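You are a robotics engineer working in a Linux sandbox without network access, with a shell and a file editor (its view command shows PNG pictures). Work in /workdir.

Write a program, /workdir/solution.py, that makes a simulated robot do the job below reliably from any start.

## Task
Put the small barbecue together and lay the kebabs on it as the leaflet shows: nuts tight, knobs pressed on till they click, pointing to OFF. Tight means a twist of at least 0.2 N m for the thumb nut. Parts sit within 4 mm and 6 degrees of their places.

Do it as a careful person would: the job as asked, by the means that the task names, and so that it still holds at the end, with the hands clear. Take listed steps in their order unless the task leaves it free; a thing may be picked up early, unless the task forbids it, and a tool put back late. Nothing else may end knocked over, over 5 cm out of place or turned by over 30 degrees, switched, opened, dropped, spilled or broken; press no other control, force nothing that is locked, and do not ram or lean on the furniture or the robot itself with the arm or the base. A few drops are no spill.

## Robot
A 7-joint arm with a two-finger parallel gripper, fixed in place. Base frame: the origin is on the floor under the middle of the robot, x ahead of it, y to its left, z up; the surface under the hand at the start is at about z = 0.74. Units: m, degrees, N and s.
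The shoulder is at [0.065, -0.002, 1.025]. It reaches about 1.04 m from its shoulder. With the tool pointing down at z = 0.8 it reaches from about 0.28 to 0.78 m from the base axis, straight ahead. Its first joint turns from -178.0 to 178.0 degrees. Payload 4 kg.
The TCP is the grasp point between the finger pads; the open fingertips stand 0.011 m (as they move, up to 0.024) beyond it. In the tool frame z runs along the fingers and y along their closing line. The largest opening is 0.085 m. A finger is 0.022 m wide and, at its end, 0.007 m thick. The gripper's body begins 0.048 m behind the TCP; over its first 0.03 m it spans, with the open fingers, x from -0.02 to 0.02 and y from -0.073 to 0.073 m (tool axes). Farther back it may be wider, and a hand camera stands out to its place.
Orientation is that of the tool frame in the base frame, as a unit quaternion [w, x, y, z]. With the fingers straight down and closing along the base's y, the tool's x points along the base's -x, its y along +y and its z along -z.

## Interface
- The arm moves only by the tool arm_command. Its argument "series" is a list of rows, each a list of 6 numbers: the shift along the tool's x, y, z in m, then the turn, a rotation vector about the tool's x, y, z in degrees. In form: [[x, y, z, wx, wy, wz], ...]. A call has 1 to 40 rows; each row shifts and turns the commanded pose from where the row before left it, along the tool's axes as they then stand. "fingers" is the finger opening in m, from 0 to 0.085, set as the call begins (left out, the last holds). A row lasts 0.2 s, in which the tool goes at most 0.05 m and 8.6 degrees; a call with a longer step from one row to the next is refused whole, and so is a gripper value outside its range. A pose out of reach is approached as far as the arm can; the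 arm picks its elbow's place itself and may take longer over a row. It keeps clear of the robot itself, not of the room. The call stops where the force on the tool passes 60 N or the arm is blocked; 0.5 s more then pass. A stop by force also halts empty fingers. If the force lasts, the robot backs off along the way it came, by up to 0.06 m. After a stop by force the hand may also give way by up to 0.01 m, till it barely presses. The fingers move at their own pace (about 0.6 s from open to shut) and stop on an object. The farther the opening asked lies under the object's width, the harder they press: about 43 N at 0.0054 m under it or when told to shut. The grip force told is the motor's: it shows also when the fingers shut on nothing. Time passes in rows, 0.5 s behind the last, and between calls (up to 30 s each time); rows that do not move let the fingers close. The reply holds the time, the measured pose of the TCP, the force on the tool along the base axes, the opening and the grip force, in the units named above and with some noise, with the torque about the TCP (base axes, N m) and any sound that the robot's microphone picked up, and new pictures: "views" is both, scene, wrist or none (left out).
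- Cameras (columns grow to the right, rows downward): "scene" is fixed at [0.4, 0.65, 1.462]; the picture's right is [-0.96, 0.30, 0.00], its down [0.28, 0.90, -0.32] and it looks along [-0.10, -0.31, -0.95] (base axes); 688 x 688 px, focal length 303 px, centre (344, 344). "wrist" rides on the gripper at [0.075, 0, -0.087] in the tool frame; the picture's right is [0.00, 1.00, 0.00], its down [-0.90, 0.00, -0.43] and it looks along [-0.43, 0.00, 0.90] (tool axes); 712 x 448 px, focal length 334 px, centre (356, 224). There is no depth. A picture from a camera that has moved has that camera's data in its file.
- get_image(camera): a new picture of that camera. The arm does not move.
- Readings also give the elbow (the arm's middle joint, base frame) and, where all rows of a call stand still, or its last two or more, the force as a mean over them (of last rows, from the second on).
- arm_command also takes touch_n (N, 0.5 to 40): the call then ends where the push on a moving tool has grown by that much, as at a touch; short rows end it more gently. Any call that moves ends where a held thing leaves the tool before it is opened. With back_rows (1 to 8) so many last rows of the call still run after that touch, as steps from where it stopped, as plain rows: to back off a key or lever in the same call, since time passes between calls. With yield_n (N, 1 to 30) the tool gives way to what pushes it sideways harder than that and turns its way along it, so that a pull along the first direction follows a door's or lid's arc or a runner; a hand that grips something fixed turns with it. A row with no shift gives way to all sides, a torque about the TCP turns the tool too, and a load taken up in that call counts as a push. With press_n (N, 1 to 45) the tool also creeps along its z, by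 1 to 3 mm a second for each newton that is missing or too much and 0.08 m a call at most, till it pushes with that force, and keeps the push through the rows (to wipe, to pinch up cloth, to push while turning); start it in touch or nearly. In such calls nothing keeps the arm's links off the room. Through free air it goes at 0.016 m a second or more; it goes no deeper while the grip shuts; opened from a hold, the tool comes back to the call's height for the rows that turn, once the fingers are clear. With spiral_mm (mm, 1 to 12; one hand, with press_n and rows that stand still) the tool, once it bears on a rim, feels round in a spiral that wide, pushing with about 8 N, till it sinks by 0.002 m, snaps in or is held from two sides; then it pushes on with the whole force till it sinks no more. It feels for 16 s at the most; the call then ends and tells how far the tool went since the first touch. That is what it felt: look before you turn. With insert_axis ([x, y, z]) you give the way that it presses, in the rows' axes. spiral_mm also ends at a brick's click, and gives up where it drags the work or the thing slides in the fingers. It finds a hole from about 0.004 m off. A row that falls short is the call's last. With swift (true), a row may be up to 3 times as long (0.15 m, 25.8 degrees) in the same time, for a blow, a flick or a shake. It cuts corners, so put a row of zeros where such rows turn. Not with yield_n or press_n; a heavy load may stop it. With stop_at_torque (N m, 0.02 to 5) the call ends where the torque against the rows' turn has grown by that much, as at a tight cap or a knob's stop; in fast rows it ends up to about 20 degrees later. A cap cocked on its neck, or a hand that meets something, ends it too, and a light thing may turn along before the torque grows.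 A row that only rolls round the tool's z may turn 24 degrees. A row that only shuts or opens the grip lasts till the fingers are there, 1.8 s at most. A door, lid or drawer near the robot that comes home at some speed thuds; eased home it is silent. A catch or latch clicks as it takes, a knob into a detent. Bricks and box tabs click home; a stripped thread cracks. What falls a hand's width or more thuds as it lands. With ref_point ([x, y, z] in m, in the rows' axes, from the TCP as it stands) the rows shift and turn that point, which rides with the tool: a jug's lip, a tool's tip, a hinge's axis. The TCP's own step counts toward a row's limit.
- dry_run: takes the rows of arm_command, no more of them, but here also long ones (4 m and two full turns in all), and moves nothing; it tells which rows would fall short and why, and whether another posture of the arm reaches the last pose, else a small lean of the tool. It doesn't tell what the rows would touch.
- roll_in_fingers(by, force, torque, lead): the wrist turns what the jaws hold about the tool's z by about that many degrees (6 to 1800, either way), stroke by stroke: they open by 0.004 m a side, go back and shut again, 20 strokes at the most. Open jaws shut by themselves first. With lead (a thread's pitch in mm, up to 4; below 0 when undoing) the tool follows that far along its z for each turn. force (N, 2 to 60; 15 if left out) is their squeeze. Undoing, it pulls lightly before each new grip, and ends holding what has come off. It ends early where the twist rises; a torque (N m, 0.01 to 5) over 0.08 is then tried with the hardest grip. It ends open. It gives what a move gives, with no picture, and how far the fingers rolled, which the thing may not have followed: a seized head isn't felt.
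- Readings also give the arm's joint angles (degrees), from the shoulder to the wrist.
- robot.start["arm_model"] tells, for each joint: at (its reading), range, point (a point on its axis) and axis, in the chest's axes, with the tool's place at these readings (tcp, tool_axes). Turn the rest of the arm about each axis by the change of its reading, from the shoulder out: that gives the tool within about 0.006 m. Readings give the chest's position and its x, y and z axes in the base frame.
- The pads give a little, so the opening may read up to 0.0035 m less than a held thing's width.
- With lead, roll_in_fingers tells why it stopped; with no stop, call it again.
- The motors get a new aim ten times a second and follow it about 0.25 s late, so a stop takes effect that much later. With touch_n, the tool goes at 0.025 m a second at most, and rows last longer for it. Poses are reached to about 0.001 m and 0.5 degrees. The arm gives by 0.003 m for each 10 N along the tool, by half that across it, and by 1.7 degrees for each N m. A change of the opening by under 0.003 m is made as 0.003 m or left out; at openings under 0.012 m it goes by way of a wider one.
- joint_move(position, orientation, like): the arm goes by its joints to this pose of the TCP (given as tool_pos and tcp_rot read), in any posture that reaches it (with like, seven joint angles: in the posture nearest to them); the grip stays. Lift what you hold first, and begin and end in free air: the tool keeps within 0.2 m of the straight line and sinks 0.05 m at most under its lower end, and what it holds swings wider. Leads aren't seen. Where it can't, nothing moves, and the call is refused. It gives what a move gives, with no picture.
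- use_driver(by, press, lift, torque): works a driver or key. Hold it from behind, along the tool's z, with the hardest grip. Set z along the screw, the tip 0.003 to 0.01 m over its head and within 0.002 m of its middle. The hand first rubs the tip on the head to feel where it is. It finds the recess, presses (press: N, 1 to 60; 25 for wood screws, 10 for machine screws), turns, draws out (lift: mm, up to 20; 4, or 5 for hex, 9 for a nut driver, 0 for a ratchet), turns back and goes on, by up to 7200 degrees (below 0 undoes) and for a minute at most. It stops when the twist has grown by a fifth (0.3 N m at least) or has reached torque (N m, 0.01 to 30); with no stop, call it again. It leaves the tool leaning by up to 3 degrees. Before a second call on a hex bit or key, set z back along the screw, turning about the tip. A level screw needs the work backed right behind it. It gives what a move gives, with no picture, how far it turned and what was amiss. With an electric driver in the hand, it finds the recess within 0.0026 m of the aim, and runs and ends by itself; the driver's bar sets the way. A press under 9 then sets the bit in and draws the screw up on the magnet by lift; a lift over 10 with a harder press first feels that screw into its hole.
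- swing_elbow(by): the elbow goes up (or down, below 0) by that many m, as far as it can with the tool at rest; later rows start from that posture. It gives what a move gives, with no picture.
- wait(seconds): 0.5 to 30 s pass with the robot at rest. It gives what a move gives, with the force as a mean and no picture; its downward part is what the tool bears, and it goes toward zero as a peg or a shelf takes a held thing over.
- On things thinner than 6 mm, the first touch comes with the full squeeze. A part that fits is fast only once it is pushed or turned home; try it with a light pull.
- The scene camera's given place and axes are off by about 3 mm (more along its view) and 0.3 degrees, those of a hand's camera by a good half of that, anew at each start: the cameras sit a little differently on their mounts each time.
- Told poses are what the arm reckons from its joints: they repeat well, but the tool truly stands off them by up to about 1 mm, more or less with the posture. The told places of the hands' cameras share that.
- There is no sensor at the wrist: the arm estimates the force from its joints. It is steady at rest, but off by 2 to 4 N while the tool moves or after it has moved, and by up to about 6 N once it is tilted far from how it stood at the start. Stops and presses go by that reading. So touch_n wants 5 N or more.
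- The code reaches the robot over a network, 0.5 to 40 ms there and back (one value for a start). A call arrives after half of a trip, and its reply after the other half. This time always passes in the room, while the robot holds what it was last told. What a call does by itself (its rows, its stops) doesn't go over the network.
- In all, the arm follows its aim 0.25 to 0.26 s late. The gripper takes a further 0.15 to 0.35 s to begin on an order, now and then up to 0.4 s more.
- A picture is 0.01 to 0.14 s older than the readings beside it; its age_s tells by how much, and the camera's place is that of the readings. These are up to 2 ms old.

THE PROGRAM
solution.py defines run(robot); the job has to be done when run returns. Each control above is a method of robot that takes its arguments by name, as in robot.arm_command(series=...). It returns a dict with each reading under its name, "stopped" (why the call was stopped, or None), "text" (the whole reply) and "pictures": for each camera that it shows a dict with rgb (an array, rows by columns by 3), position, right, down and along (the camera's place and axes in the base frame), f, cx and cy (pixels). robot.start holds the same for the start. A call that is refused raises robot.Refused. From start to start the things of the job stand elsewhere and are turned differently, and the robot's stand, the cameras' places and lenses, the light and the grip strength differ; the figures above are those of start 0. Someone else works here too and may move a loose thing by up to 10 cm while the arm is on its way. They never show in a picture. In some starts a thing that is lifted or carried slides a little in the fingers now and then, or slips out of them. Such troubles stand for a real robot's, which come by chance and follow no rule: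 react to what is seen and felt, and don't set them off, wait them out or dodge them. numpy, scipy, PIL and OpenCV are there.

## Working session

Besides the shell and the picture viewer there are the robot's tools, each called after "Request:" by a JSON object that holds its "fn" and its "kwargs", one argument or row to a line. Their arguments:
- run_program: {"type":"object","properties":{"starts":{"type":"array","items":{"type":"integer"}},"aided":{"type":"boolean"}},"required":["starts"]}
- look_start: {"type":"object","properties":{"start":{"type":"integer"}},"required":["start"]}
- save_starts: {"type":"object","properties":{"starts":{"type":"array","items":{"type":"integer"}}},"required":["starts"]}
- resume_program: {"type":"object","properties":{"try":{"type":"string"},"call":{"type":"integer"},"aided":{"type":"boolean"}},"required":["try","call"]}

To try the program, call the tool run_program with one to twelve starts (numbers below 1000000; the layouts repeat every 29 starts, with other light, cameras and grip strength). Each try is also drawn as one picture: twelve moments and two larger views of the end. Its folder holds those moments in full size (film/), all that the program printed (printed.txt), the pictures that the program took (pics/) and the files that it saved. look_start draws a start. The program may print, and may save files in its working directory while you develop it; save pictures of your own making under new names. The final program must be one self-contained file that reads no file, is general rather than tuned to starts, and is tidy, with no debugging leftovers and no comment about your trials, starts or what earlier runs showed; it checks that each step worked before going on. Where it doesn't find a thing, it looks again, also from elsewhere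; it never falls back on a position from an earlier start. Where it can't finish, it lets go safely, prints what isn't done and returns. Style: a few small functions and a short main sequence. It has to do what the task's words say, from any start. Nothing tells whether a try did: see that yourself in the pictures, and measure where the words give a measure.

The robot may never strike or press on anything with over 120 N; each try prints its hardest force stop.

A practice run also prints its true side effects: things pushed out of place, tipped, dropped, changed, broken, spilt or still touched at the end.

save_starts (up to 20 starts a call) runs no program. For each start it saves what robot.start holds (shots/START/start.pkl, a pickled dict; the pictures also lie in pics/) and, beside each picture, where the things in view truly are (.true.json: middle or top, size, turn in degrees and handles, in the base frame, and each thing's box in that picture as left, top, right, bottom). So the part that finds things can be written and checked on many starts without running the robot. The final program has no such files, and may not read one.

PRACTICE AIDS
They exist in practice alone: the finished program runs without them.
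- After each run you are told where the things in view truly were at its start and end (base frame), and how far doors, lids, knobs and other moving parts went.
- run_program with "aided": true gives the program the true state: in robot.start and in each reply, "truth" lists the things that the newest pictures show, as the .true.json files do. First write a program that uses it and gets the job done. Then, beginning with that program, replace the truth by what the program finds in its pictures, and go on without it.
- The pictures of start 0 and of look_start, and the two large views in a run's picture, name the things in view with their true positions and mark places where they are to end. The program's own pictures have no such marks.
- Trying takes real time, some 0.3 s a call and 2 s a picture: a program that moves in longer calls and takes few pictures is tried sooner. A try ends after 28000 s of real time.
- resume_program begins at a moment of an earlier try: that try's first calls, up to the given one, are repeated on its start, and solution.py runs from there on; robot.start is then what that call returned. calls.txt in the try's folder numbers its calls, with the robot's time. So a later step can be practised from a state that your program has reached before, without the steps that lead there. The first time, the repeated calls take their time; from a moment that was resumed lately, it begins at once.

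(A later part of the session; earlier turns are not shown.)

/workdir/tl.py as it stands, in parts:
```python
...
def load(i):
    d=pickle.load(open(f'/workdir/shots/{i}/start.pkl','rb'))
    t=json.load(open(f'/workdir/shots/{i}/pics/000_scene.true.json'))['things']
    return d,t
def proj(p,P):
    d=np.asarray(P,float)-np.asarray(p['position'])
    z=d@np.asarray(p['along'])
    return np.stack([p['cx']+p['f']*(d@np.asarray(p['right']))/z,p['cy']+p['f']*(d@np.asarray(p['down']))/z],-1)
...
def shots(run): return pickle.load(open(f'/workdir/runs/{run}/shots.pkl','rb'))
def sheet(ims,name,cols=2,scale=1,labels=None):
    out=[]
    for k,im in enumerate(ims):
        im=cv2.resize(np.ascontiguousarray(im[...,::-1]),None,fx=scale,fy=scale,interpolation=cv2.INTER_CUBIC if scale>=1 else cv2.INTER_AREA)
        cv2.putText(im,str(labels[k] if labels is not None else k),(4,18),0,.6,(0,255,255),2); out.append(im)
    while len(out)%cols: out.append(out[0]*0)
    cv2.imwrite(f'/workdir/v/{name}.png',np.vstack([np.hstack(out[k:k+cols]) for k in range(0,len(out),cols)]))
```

View /workdir/v/a.png

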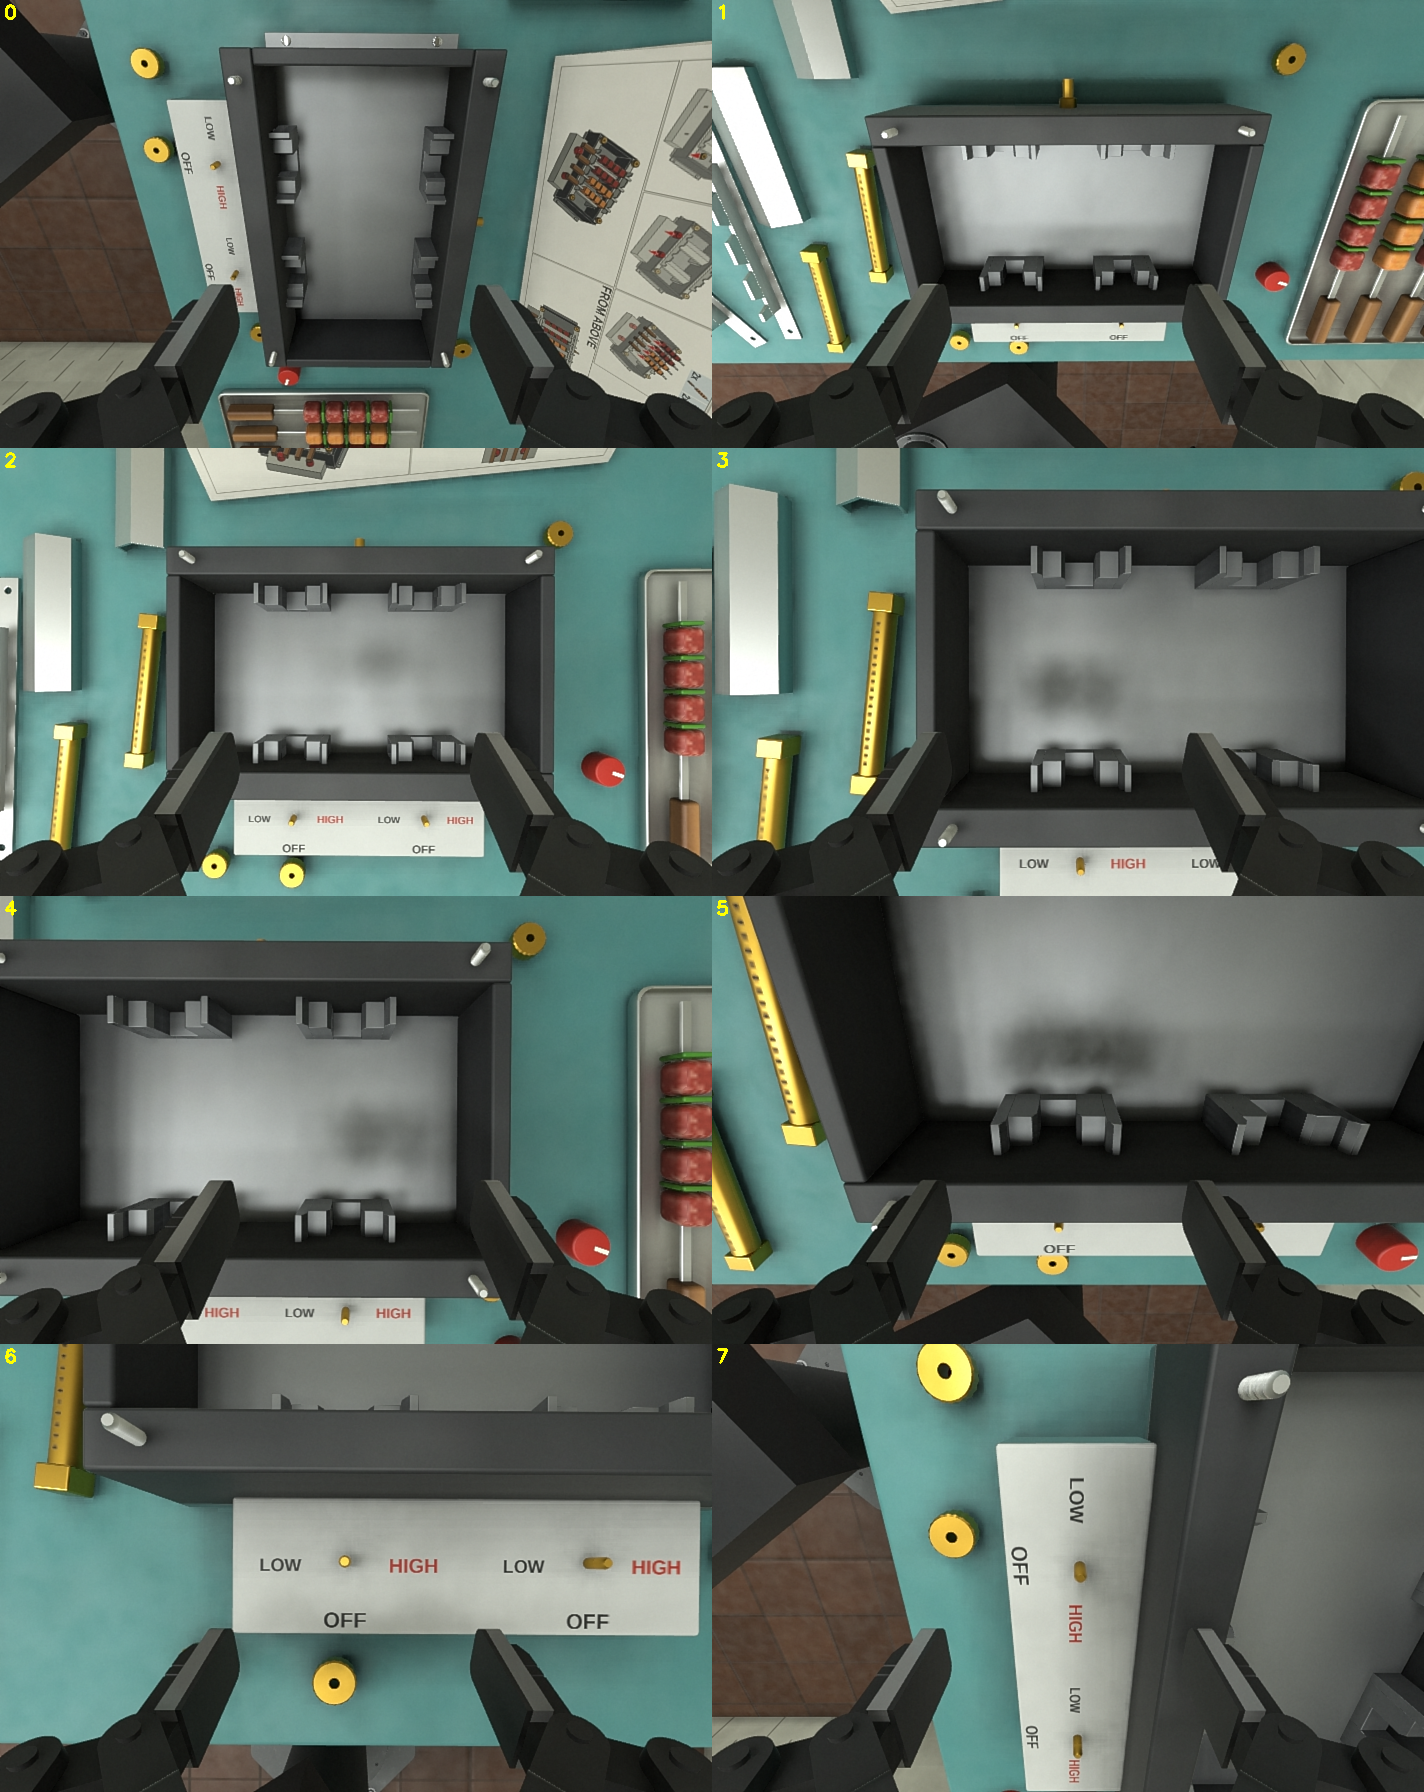

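View /workdir/v/b.png

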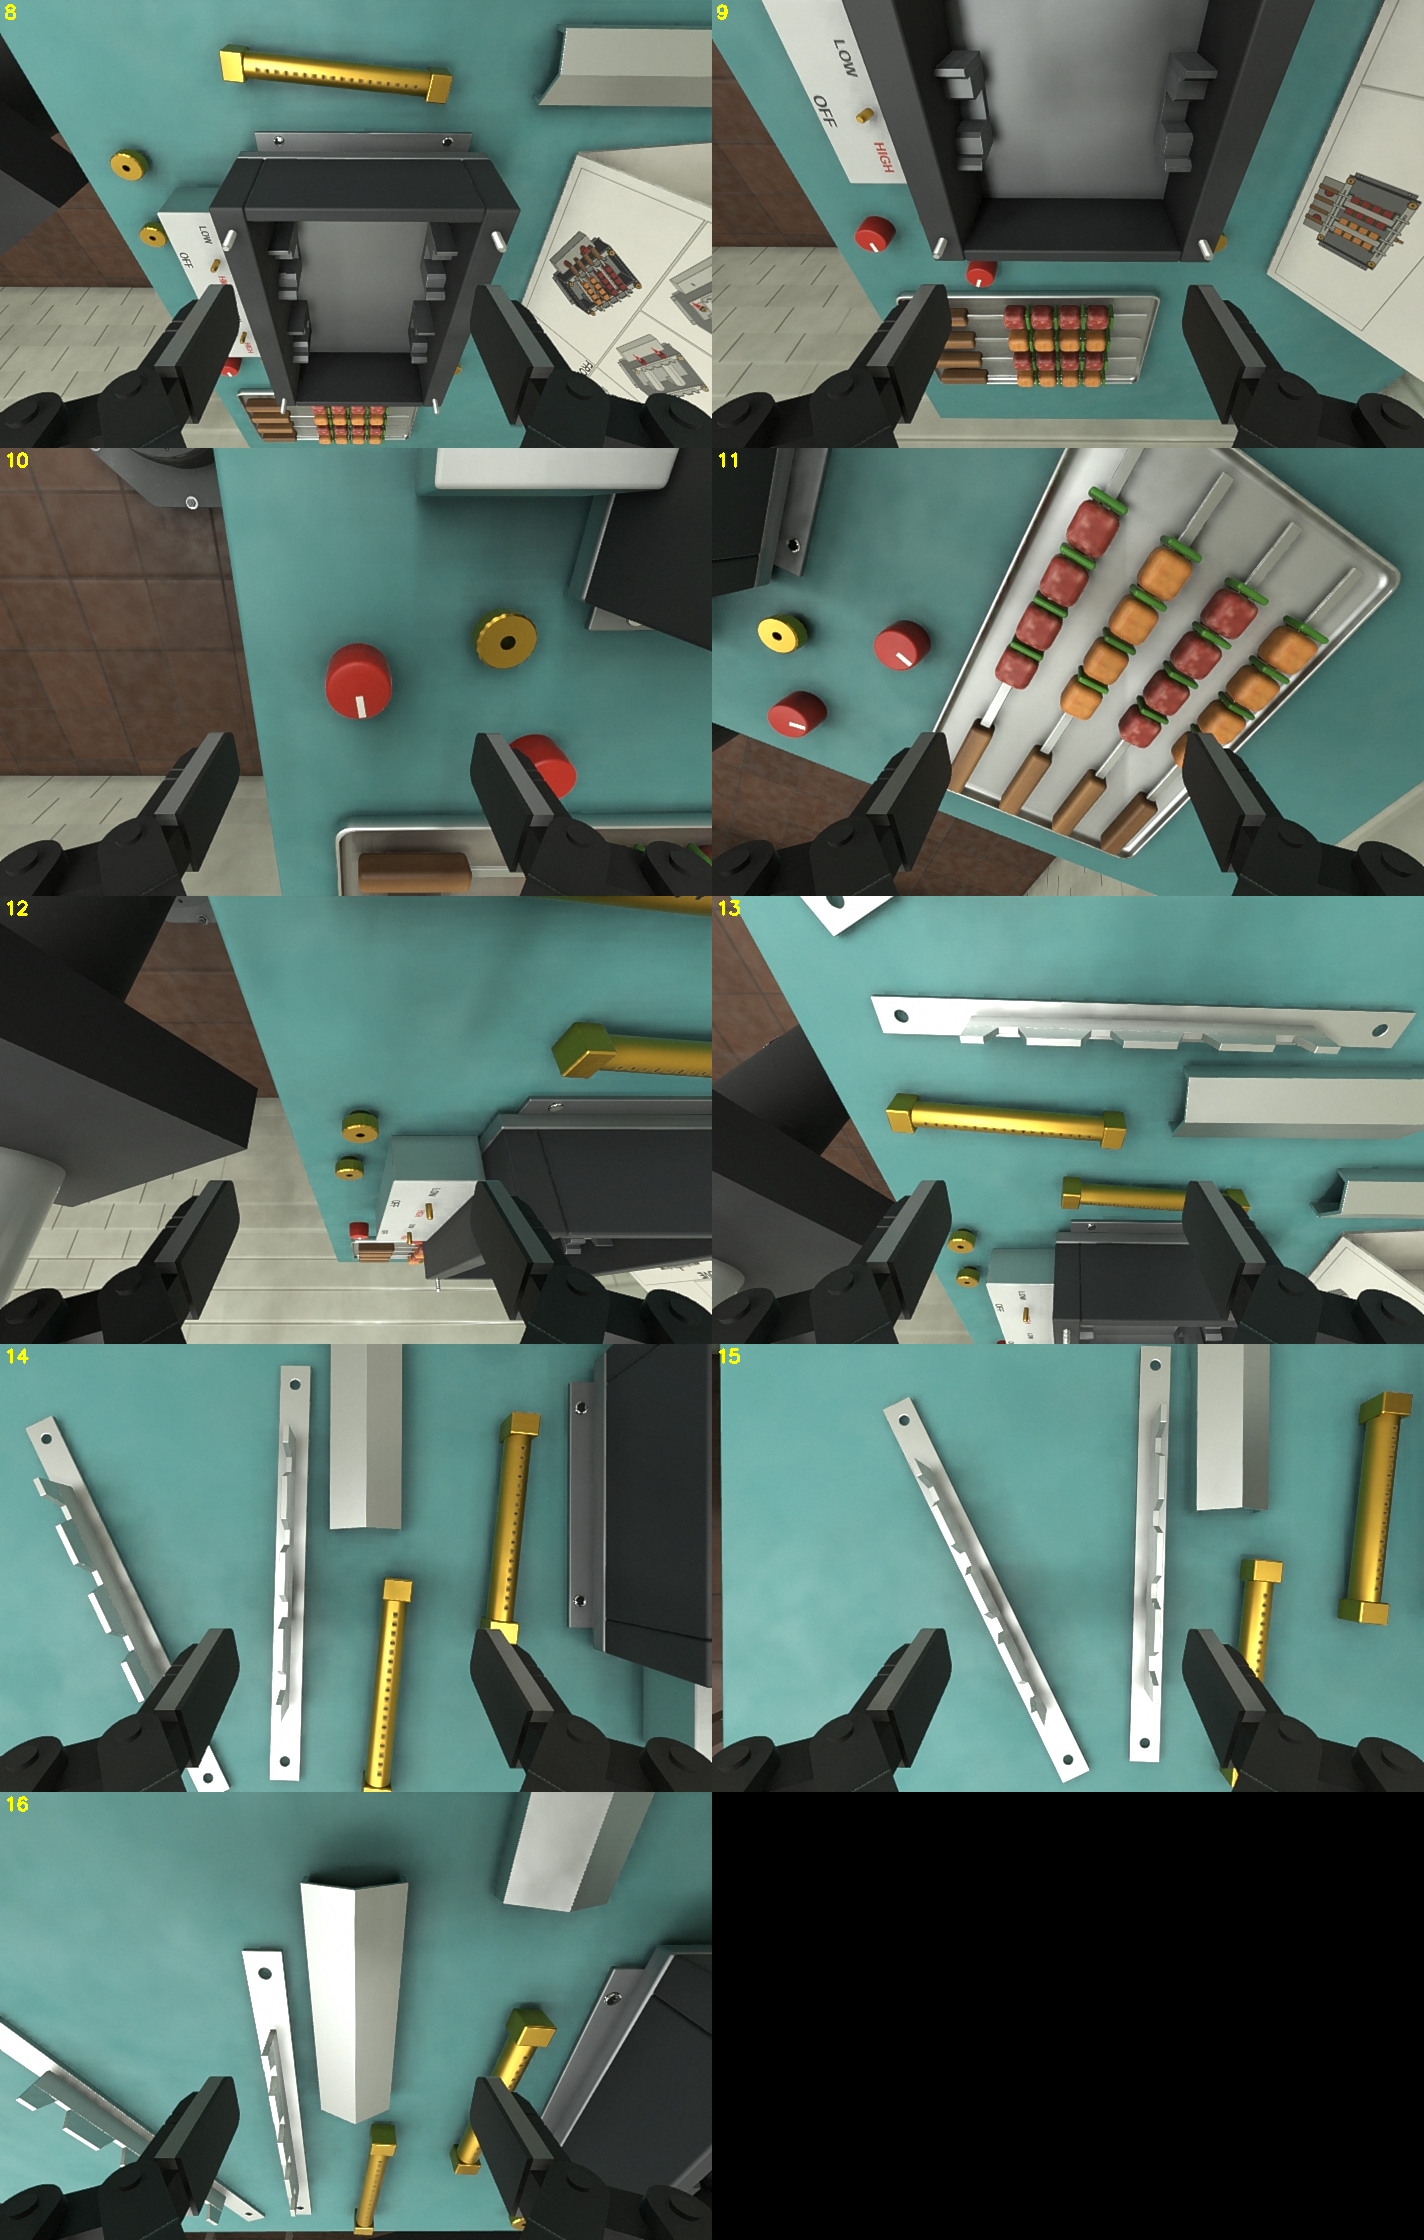

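```bash
cd /workdir; cat >> tl.py <<'E'
def ray(p,u,v):
    r=np.array(p['along'])+np.array(p['right'])*(u-p['cx'])/p['f']+np.array(p['down'])*(v-p['cy'])/p['f']
    return r/np.linalg.norm(r)
def tri(obs):
    A=np.zeros((3,3));b=np.zeros(3)
    for p,u,v in obs:
        r=ray(p,u,v);M=np.eye(3)-np.outer(r,r);A+=M;b+=M@np.array(p['position'])
    X=np.linalg.solve(A,b)
    return X,[np.round(proj(p,X)-(u,v),1).tolist() for p,u,v in obs]
def crop(p,u,v,w,h,k):
    im=p['rgb'] if isinstance(p,dict) else p
    M=np.array([[1/k,0,u-w/2-.5+.5/k],[0,1/k,v-h/2-.5+.5/k]])
    return cv2.warpAffine(im,M,(w*k,h*k),flags=cv2.INTER_CUBIC|cv2.WARP_INVERSE_MAP)
E
python3 -c "
from tl import *
s=shots('004_start0')
def T(name,*o):
    X,e=tri([(s[k],u-712*(k%2),v-448*((k%8 if k<8 else k-8)//2)) for k,u,v in o]); print(name,X.round(4),e); return X
a=T('rimBL',(0,507,50),(1,866,116),(2,168,547),(3,917,490))
b=T('rimBR',(1,1271,114),(2,554,547),(4,511,942),(0,452,367))
c=T('rimFL',(0,220,47),(3,917,847),(6,85,1467))
o=(b+c)/2; ex=(b-a)/np.linalg.norm(b-a); yaw=np.arctan2(ex[1],ex[0]); print(o,np.degrees(yaw),np.linalg.norm(b-a),np.linalg.norm(a-c))
R=np.array([[np.cos(yaw),-np.sin(yaw),0],[np.sin(yaw),np.cos(yaw),0],[0,0,1]]); o[2]=0.74
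def L(name,*ob): print('   ',((T(name,*ob)-o)@R).round(4))
L('studBLtip',(0,494,82),(1,885,133),(2,183,554),(3,943,496))
L('studBRtip',(1,1251,132),(2,537,554),(4,485,949),(0,445,362))
L('studFLtip',(0,232,80),(3,944,841),(6,107,1420),(7,1279,1385))
L('stemL',(6,344,1561),(3,1080,872),(2,292,823),(0,213,167))
L('stemR',(6,607,1563),(4,345,1322),(2,427,824),(0,233,276))
L('panelFL',(6,233,1633),(7,997,1444),(2,234,855),(0,167,100))
L('panelBL',(6,233,1498),(7,1155,1444))
L('panelFR',(6,699,1635),(2,484,856))
L('floorBL',(3,969,565),(2,215,594))
L('floorBR',(4,457,1016),(2,505,594))
L('innerBL',(3,936,531),(2,180,575))
sheet([crop(s[3],370,120,140,80,5),crop(s[3],370,320,140,80,5),crop(s[5],345,228,140,80,5),crop(s[5],570,228,140,80,5),crop(s[9],255,110,80,140,5).transpose(1,0,2),crop(s[4],170,120,140,80,5)],'a')
"
```

```text
rimBL [0.3279 0.5836 0.8276] [[-4.1, -1.7], [0.1, 0.7], [-0.5, -2.1], [1.7, -3.4]]
rimBR [0.5919 0.4119 0.8294] [[0.2, 0.6], [1.1, -2.8], [0.9, -4.0], [-3.4, -1.9]]
rimFL [0.2143 0.4104 0.8264] [[-4.2, -2.2], [2.5, -2.9], [0.7, -3.7]]
[0.40308778 0.41115844 0.82789038] -33.0384576702818 0.3148940004521851 0.20708881872230298
studBLtip [0.339  0.5635 0.8424] [[-3.6, -2.5], [1.2, 1.3], [-0.5, -2.3], [1.6, -4.0]]
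    [-0.1368  0.0927  0.1024]
studBRtip [0.5692 0.4133 0.8416] [[-0.8, 0.3], [1.5, -1.3], [0.5, -2.4], [-1.6, -1.1]]
    [0.1381 0.0924 0.1016]
studFLtip [0.2387 0.4082 0.8436] [[-3.8, -1.5], [2.0, -1.5], [3.1, -8.3], [-3.0, -5.2]]
    [-0.1362 -0.0921  0.1036]
stemL [0.2768 0.3292 0.7965] [[2.5, -3.1], [2.5, -1.6], [-0.6, -0.7], [-3.7, -2.3]]
    [-0.0612 -0.1375  0.0565]
stemR [0.3802 0.2612 0.7946] [[2.2, -2.0], [0.6, -2.3], [-0.2, -1.1], [-3.0, -0.5]]
    [ 0.0626 -0.1382  0.0546]
panelFL [0.211  0.3306 0.7854] [[1.4, -5.5], [-3.2, -0.1], [0.7, -1.7], [-3.7, -0.8]]
    [-0.1171 -0.1723  0.0454]
panelBL [0.2466 0.3851 0.7888] [[-0.5, -3.1], [-3.7, 0.3]]
    [-0.117  -0.1071  0.0488]
panelFR [0.408  0.1983 0.7807] [[0.1, 0.1], [-0.0, -0.1]]
    [ 0.1202 -0.1758  0.0407]
floorBL [0.3225 0.5586 0.7585] [[0.3, 0.5], [-0.3, -0.4]]
    [-0.148   0.0797  0.0185]
floorBR [0.5688 0.3971 0.7637] [[-0.1, 0.1], [0.1, -0.1]]
    [0.1466 0.0785 0.0237]
innerBL [0.3218 0.5596 0.8229] [[-0.2, -0.2], [0.1, 0.1]]
    [-0.1491  0.0802  0.0829]
```

View /workdir/v/a.png

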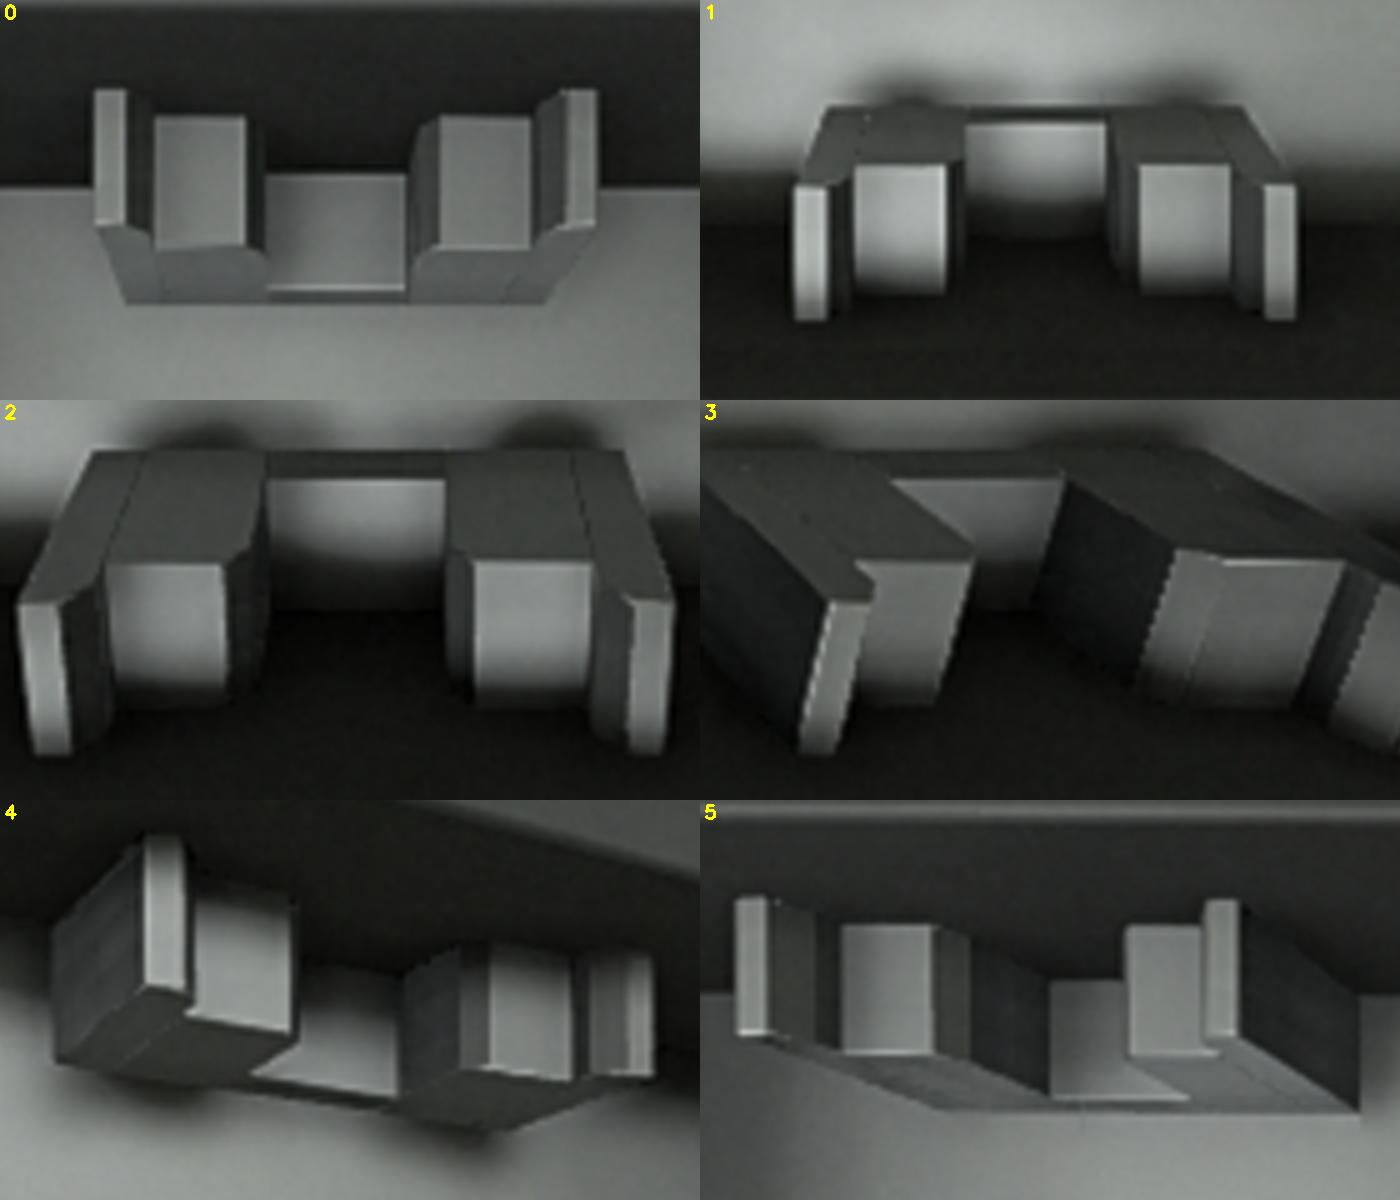

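```bash
cd /workdir; cat > ba.py <<'E'
from tl import *
from scipy.spatial.transform import Rotation as Rot
from scipy.optimize import least_squares
from scipy.ndimage import map_coordinates
FING=[np.array([[0,385],[105,368],[125,340],[205,280],[243,282],[245,320],[195,425],[200,448],[0,448]]),
      np.array([[712,385],[607,368],[587,340],[505,280],[466,282],[464,320],[512,425],[508,448],[712,448]])]
fm=np.zeros((448,712),np.uint8); cv2.fillPoly(fm,FING,1); fm=cv2.dilate(fm,np.ones((7,7)))
def cam(p,q):
    R=np.stack([p['right'],p['down'],p['along']],1); R=Rot.from_matrix(R).as_matrix()
    return np.array(p['position'])+R@[q['tx'],q['ty'],q['tz']], R@Rot.from_rotvec([q['rx'],q['ry'],q['rz']]).as_matrix()
def pr(p,q,P):
    c,R=cam(p,q); d=(P-c)@R; xy=d[...,:2]/d[...,2:]
    xy=xy*(1+q['k1']*(xy**2).sum(-1,keepdims=True))
    return xy*p['f']*(1+q['df'])+[p['cx']-.5,p['cy']-.5]
def world(q,P):
    return Rot.from_rotvec([0,0,q['yaw']]).apply(np.array(P,float))+[q['x'],q['y'],0.74+q['z']]
def occl(P,c,boxes):
    hid=np.zeros(len(P),bool); d=c-P
    for lo,hi in boxes:
        with np.errstate(all='ignore'):
            a=(np.array(lo)+3e-4-P)/d; b=(np.array(hi)-3e-4-P)/d
        t0=np.minimum(a,b).max(1); t1=np.maximum(a,b).min(1)
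        hid|=(t0<t1)&(t1>0)&(t0<1)
    return hid
def fit(S,q,free,model,reach=(8,6,4,3,2,2),world=world):
    for w in reach:
        segs,boxes=model(q); segs=np.array(segs); M=[]
        for p in S:
            im=cv2.GaussianBlur(np.sqrt(p['rgb'].astype(np.float32)+10),(0,0),0.7)
            idx=np.concatenate([[i]*max(2,int(np.linalg.norm(s[1]-s[0])/.004)) for i,s in enumerate(segs)])
            t=np.concatenate([np.linspace(.12,.88,(idx==i).sum()) for i in range(len(segs))])
            P=segs[idx,0]+(segs[idx,1]-segs[idx,0])*t[:,None]
            c=Rot.from_rotvec([0,0,-q['yaw']]).apply(cam(p,q)[0]-world(q,[0,0,0]))
            uv=pr(p,q,world(q,P)); tg=pr(p,q,world(q,P+.01*(segs[idx,1]-segs[idx,0])))-uv
            n=tg[:,::-1]*[1,-1]/np.linalg.norm(tg,axis=1,keepdims=True)
            ok=~occl(P,c,boxes)&(uv>8).all(1)&(uv<[704,440]).all(1)&((world(q,P)-p['position'])@p['along']>.03)
            ok[ok]&=fm[uv[ok,1].astype(int),uv[ok,0].astype(int)]==0
            idx,t,uv,n=idx[ok],t[ok],uv[ok],n[ok]
            o=np.arange(-w-.5,w+.6,.25); G=(uv[:,None]+n[:,None]*o[None,:,None])
            pf=np.stack([map_coordinates(im[...,k],[G[...,1],G[...,0]],order=3) for k in range(3)],-1)
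            g=np.linalg.norm(pf[:,4:]-pf[:,:-4],axis=-1); oo=o[2:-2]
            k=g.argmax(1); good=(k>0)&(k<len(oo)-1)&(g.max(1)>.35)
            M.append((p,idx[good],t[good],(uv+n*oo[k][:,None])[good],n[good]))
        def res(x):
            qq=dict(q,**dict(zip(free,x))); sg=np.array(model(qq)[0]); r=[]
            for p,idx,t,m,n in M:
                if len(idx): r.append(((pr(p,qq,world(qq,sg[idx,0]+(sg[idx,1]-sg[idx,0])*t[:,None]))-m)*n).sum(1))
            return np.concatenate(r+[(x-x0)*100])
        x0=np.array([q[k] for k in free])
        r=least_squares(res,x0,loss='cauchy',f_scale=max(.4,w/6),x_scale=1e-3); q=dict(q,**dict(zip(free,r.x)))
        print(w,len(r.fun),np.median(np.abs(r.fun)).round(3))
    print({k:round(float(v),4) for k,v in q.items()})
    out=[]
    for p,idx,t,m,n in M:
        sg=np.array(model(q)[0]); im=cv2.resize(p['rgb'],None,fx=2,fy=2,interpolation=cv2.INTER_CUBIC)
        if len(idx):
            uv=pr(p,q,world(q,sg[idx,0]+(sg[idx,1]-sg[idx,0])*t[:,None])); e=np.abs(((uv-m)*n).sum(1))
            print(np.median(e).round(2),end=' ')
            for u,ee in zip(uv,e): cv2.circle(im,tuple(((u+.5)*2-.5).round().astype(int)),1,(0,255,0) if ee<.7 else (255,0,0),-1)
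        out.append(im)
    return q,out
def bbq(q):
    W,D,H,w,d,F,pw,pd,ph=[q[k] for k in 'W D H w d F pw pd ph'.split()]
    S=[];B=[]
    for s in(-1,1):
        S+=[[(-W,s*D,H),(W,s*D,H)],[(s*W,-D,H),(s*W,D,H)],[(-w,s*d,H),(w,s*d,H)],[(s*w,-d,H),(s*w,d,H)],[(s*w,-.05,F),(s*w,.05,F)],[(-.02,s*d,F),(.02,s*d,F)],[(s*pw,-pd,ph),(s*pw,-D,ph)]]
        B+=[((-W,min(s*d,s*D),0),(W,max(s*d,s*D),H)),((min(s*w,s*W),-D,0),(max(s*w,s*W),D,H))]
    S+=[[(-pw,-pd,ph),(pw,-pd,ph)],[(-pw,-D,ph),(pw,-D,ph)]]
    if 'cx' in q:
      for sx in(-1,1):
        for sy in(-1,1):
            for s in(-1,1):
                for a,z in ((q['a0'],q['z0']),(q['a1'],q['z1']),(q['a2'],q['z1']),(q['a3'],q['z2']),(q['a4'],q['z2'])):
                    S.append([(sx*q['cx']+s*a,sy*q['cd'],z),(sx*q['cx']+s*a,sy*d,z)])
                for a,b,z in((q['a1'],q['a2'],q['z1']),(q['a3'],q['a4'],q['z2']),(0,q['a0'],q['z0'])):
                    for y in(q['cd'],d): S.append([(sx*q['cx']+s*a,sy*y,z),(sx*q['cx']+s*b,sy*y,z)])
                for a,b,z in((q['a0'],q['a4'],q['z1']-.003),(q['a2'],q['a4'],q['z2']-.005)):
                    c=np.array([(sx*q['cx']+s*a,sy*q['cd'],0),(sx*q['cx']+s*b,sy*d,z)]); B.append((c.min(0),c.max(0)))
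    return S,B
if __name__=='__main__':
    S=shots('004_start0')[:10]
    q=dict(x=.4031,y=.4112,z=0,yaw=np.radians(-33.04),W=.157,D=.1035,H=.088,w=.148,d=.081,F=.02,pw=.118,pd=.172,ph=.046,tx=0,ty=0,tz=0,rx=0,ry=0,rz=0,k1=0,df=0)
    q,o=fit(S,q,[k for k in q if k not in('z','k1','df')],bbq)
    q,o=fit(S,q,[k for k in q if k not in('z',)],bbq,(3,2,2))
    pickle.dump(q,open('q0.pkl','wb'))
    sheet([o[0],o[2]],'a',1)
E
python3 ba.py
```

```text
8 4065 0.304
6 4184 0.28
4 4174 0.271
3 4161 0.267
2 4082 0.265
2 4073 0.254
{'x': 0.4043, 'y': 0.413, 'z': 0.0, 'yaw': -0.5764, 'W': 0.1599, 'D': 0.1046, 'H': 0.0852, 'w': 0.1487, 'd': 0.0816, 'F': 0.0177, 'pw': 0.1197, 'pd': 0.1747, 'ph': 0.0399, 'tx': 0.0009, 'ty': -0.0025, 'tz': 0.0004, 'rx': 0.0043, 'ry': -0.0035, 'rz': -0.0011, 'k1': 0.0, 'df': 0.0}
0.26 0.25 0.25 0.26 0.24 0.49 0.27 0.48 0.25 0.26 3 4155 0.284
2 4091 0.26
2 4077 0.253
{'x': 0.4043, 'y': 0.413, 'z': 0.0, 'yaw': -0.5765, 'W': 0.16, 'D': 0.1046, 'H': 0.0851, 'w': 0.1488, 'd': 0.0817, 'F': 0.0177, 'pw': 0.1198, 'pd': 0.1748, 'ph': 0.0398, 'tx': 0.0009, 'ty': -0.0024, 'tz': 0.0011, 'rx': 0.005, 'ry': -0.0037, 'rz': -0.0009, 'k1': 0.0001, 'df': -0.0031}
0.27 0.25 0.25 0.25 0.24 0.53 0.24 0.51 0.25 0.25 
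```

```bash
cd /workdir; cat > m1.py <<'E'
from ba import *
q=pickle.load(open('q0.pkl','rb')); q.update(df=0,k1=0,tz=0.0004,ty=-.0025,rx=.0043,ry=-.0035,rz=-.0011)
def fix(p):
    c,R=cam(p,q); return dict(p,position=c,right=R[:,0],down=R[:,1],along=R[:,2])
s=[fix(p) for p in shots('004_start0')]
def loc(X): return Rot.from_rotvec([0,0,-q['yaw']]).apply(X-[q['x'],q['y'],.74])
if __name__=='__main__':
  for a,b in [((95,226),(738,1036)),((126,224),(767,1035)),((155,248),(843,1053)),((247,247),(933,1053)),((266,290),(1050,1099)),((406,290),(1188,1099)),((440,249),(1130,1056)),((567,227),(1208,1037)),((597,226),(1237,1037))]:
    X,e=tri([(s[3],300+a[0]/5,80+a[1]/5),(s[4],100+(b[0]-700)/5,80+(b[1]-800)/5)]); print(loc(X).round(4),e)
  sheet([crop(s[6],125,85,70,50,7),crop(s[7],552,42,70,50,7),crop(s[3],235,55,70,50,7),crop(s[3],235,385,70,50,7),crop(s[6],344,217,70,50,7),crop(s[6],598,218,70,50,7),crop(s[7],368,227,70,50,7),crop(s[10],508,192,70,50,7),crop(s[12],360,230,70,50,7)],'a',3)
E
python3 m1.py
```

```text
[-0.0953  0.063   0.0603] [[0.0, 0.1], [-0.0, -0.1]]
[-0.0911  0.0631  0.0607] [[0.0, 0.2], [-0.0, -0.2]]
[-0.0881  0.0632  0.0504] [[-0.0, -0.3], [0.1, 0.3]]
[-0.0754  0.0632  0.0508] [[-0.0, -0.3], [0.0, 0.3]]
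[-0.0729  0.0631  0.0264] [[0.0, 0.2], [-0.0, -0.2]]
[-0.0517  0.0631  0.0268] [[-0.0, 0.1], [-0.0, -0.1]]
[-0.0488  0.0632  0.0498] [[0.0, -0.2], [0.0, 0.2]]
[-0.0331  0.0631  0.0604] [[0.0, -0.0], [0.0, 0.0]]
[-0.0292  0.0631  0.0606] [[-0.0, 0.1], [-0.0, -0.1]]
```

View /workdir/v/a.png

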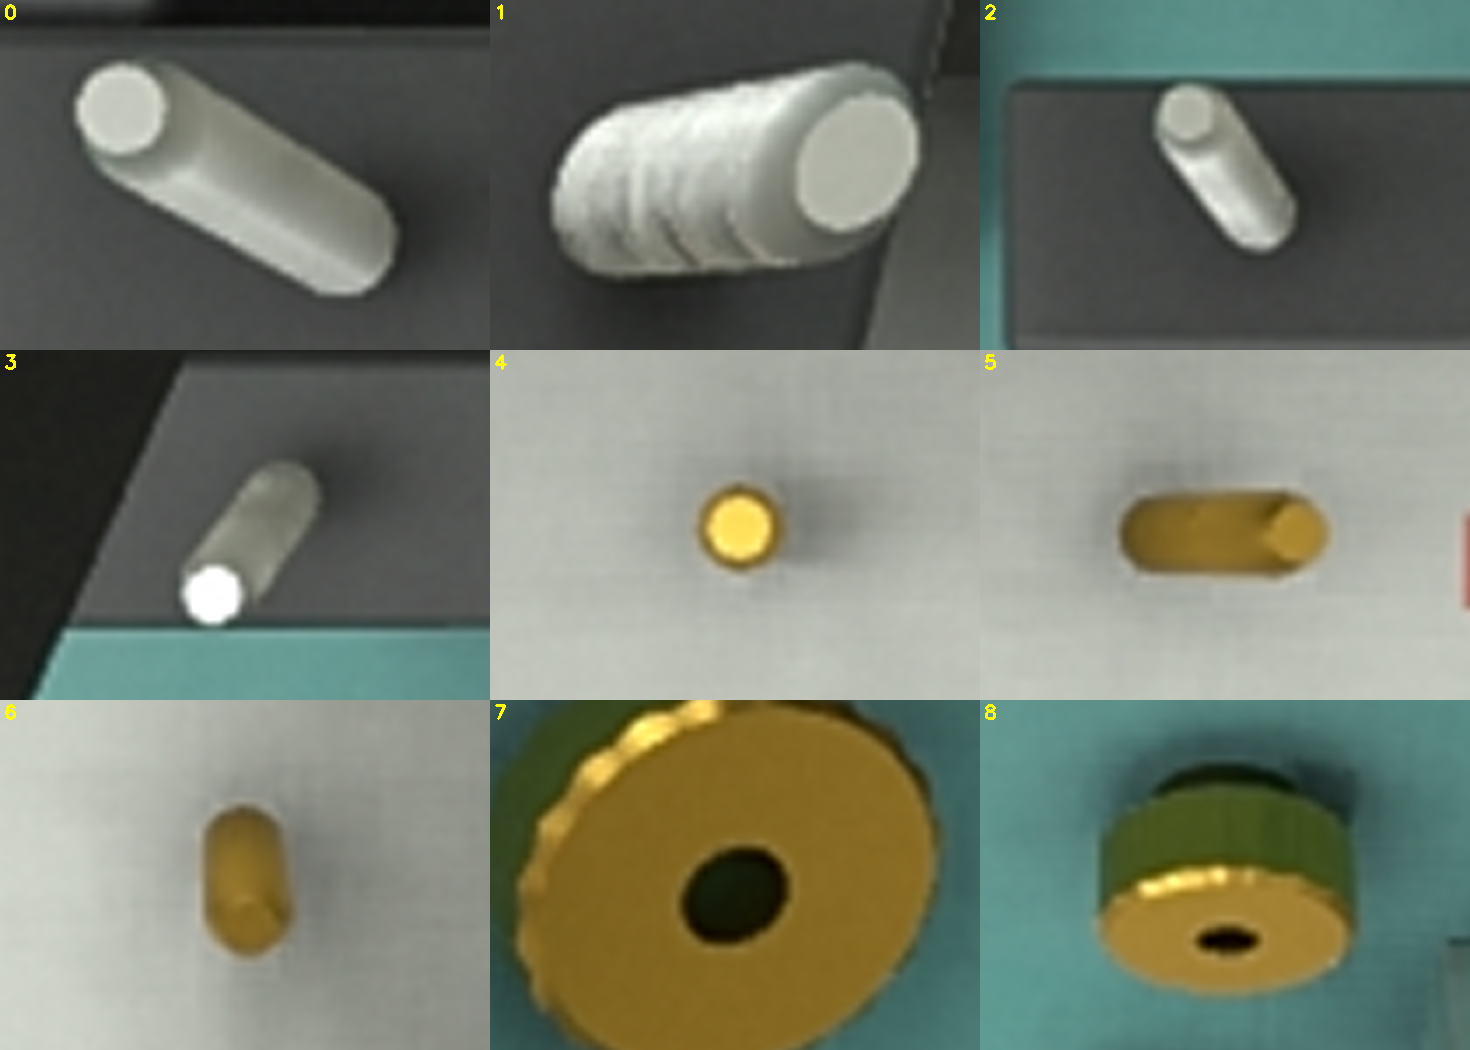

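```bash
cd /workdir; cat > m2.py <<'E'
from m1 import *
def c(k,u,v,X,Y): return (s[k],u-35+(X%490)/7,v-25+(Y%350)/7)
def at(o,z):
    p,u,v=o; r=ray(p,u,v); return loc(p['position']+r*(z+.74-p['position'][2])/r[2]).round(4)
X,e=tri([c(6,125,85,121,109),c(7,552,42,858,161),c(3,235,385,213,595)]); print(loc(X).round(4),e)
print(at(c(6,125,85,342,240),.085),at(c(3,235,55,1189,114),loc(X)[2]),at(c(3,235,55,1259,212),.085))
X,e=tri([c(6,344,217,740,527),c(7,368,227,248,927)]); print(loc(X).round(4),e)
print(at(c(6,598,218,1296,535),loc(X)[2]),at(c(6,598,218,1160,533),.04))
q.update(cx=.0622,cd=.063,a0=.0106,z0=.0265,a1=.0133,a2=.0258,z1=.0503,a3=.029,a4=.033,z2=.0605)
q,o=fit(shots('004_start0')[:10],q,[k for k in q if k not in('z','k1','df')],bbq,(2,2,1.5))
pickle.dump(q,open('q1.pkl','wb'))
sheet([crop(s[13],430,130,560,120,2),crop(s[13],430,240,560,120,2),crop(s[14],290,224,120,560,2).transpose(1,0,2),crop(s[16],330,224,120,560,2).transpose(1,0,2),crop(s[14],110,250,240,560,2).transpose(1,0,2)[:240],crop(s[14],110,250,240,560,2).transpose(1,0,2)[240:]],'a',1)
E
python3 m2.py
```

```text
[-0.1377 -0.093   0.1028] [[-1.1, -1.6], [-2.3, 0.3], [0.3, -0.1]]
[-0.1386 -0.0927  0.085 ] [-0.138   0.0925  0.1028] [-0.1388  0.0937  0.085 ]
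[-0.0617 -0.1377  0.0542] [[-0.0, -0.7], [-0.7, 0.0]]
[ 0.0622 -0.1382  0.0542] [ 0.063  -0.1379  0.04  ]
2 5515 0.266
2 5499 0.256
1.5 5264 0.257
{'x': 0.4045, 'y': 0.413, 'z': 0.0, 'yaw': -0.5764, 'W': 0.16, 'D': 0.1047, 'H': 0.0848, 'w': 0.1487, 'd': 0.0816, 'F': 0.0175, 'pw': 0.1198, 'pd': 0.1748, 'ph': 0.0397, 'tx': 0.0008, 'ty': -0.0026, 'tz': 0.0006, 'rx': 0.0046, 'ry': -0.003, 'rz': -0.001, 'k1': 0.0, 'df': 0.0, 'cx': 0.0622, 'cd': 0.0631, 'a0': 0.0107, 'z0': 0.0262, 'a1': 0.0133, 'a2': 0.0259, 'z1': 0.0505, 'a3': 0.0289, 'a4': 0.0331, 'z2': 0.0604}
0.26 0.26 0.26 0.27 0.2 0.32 0.3 0.46 0.26 0.28 
```

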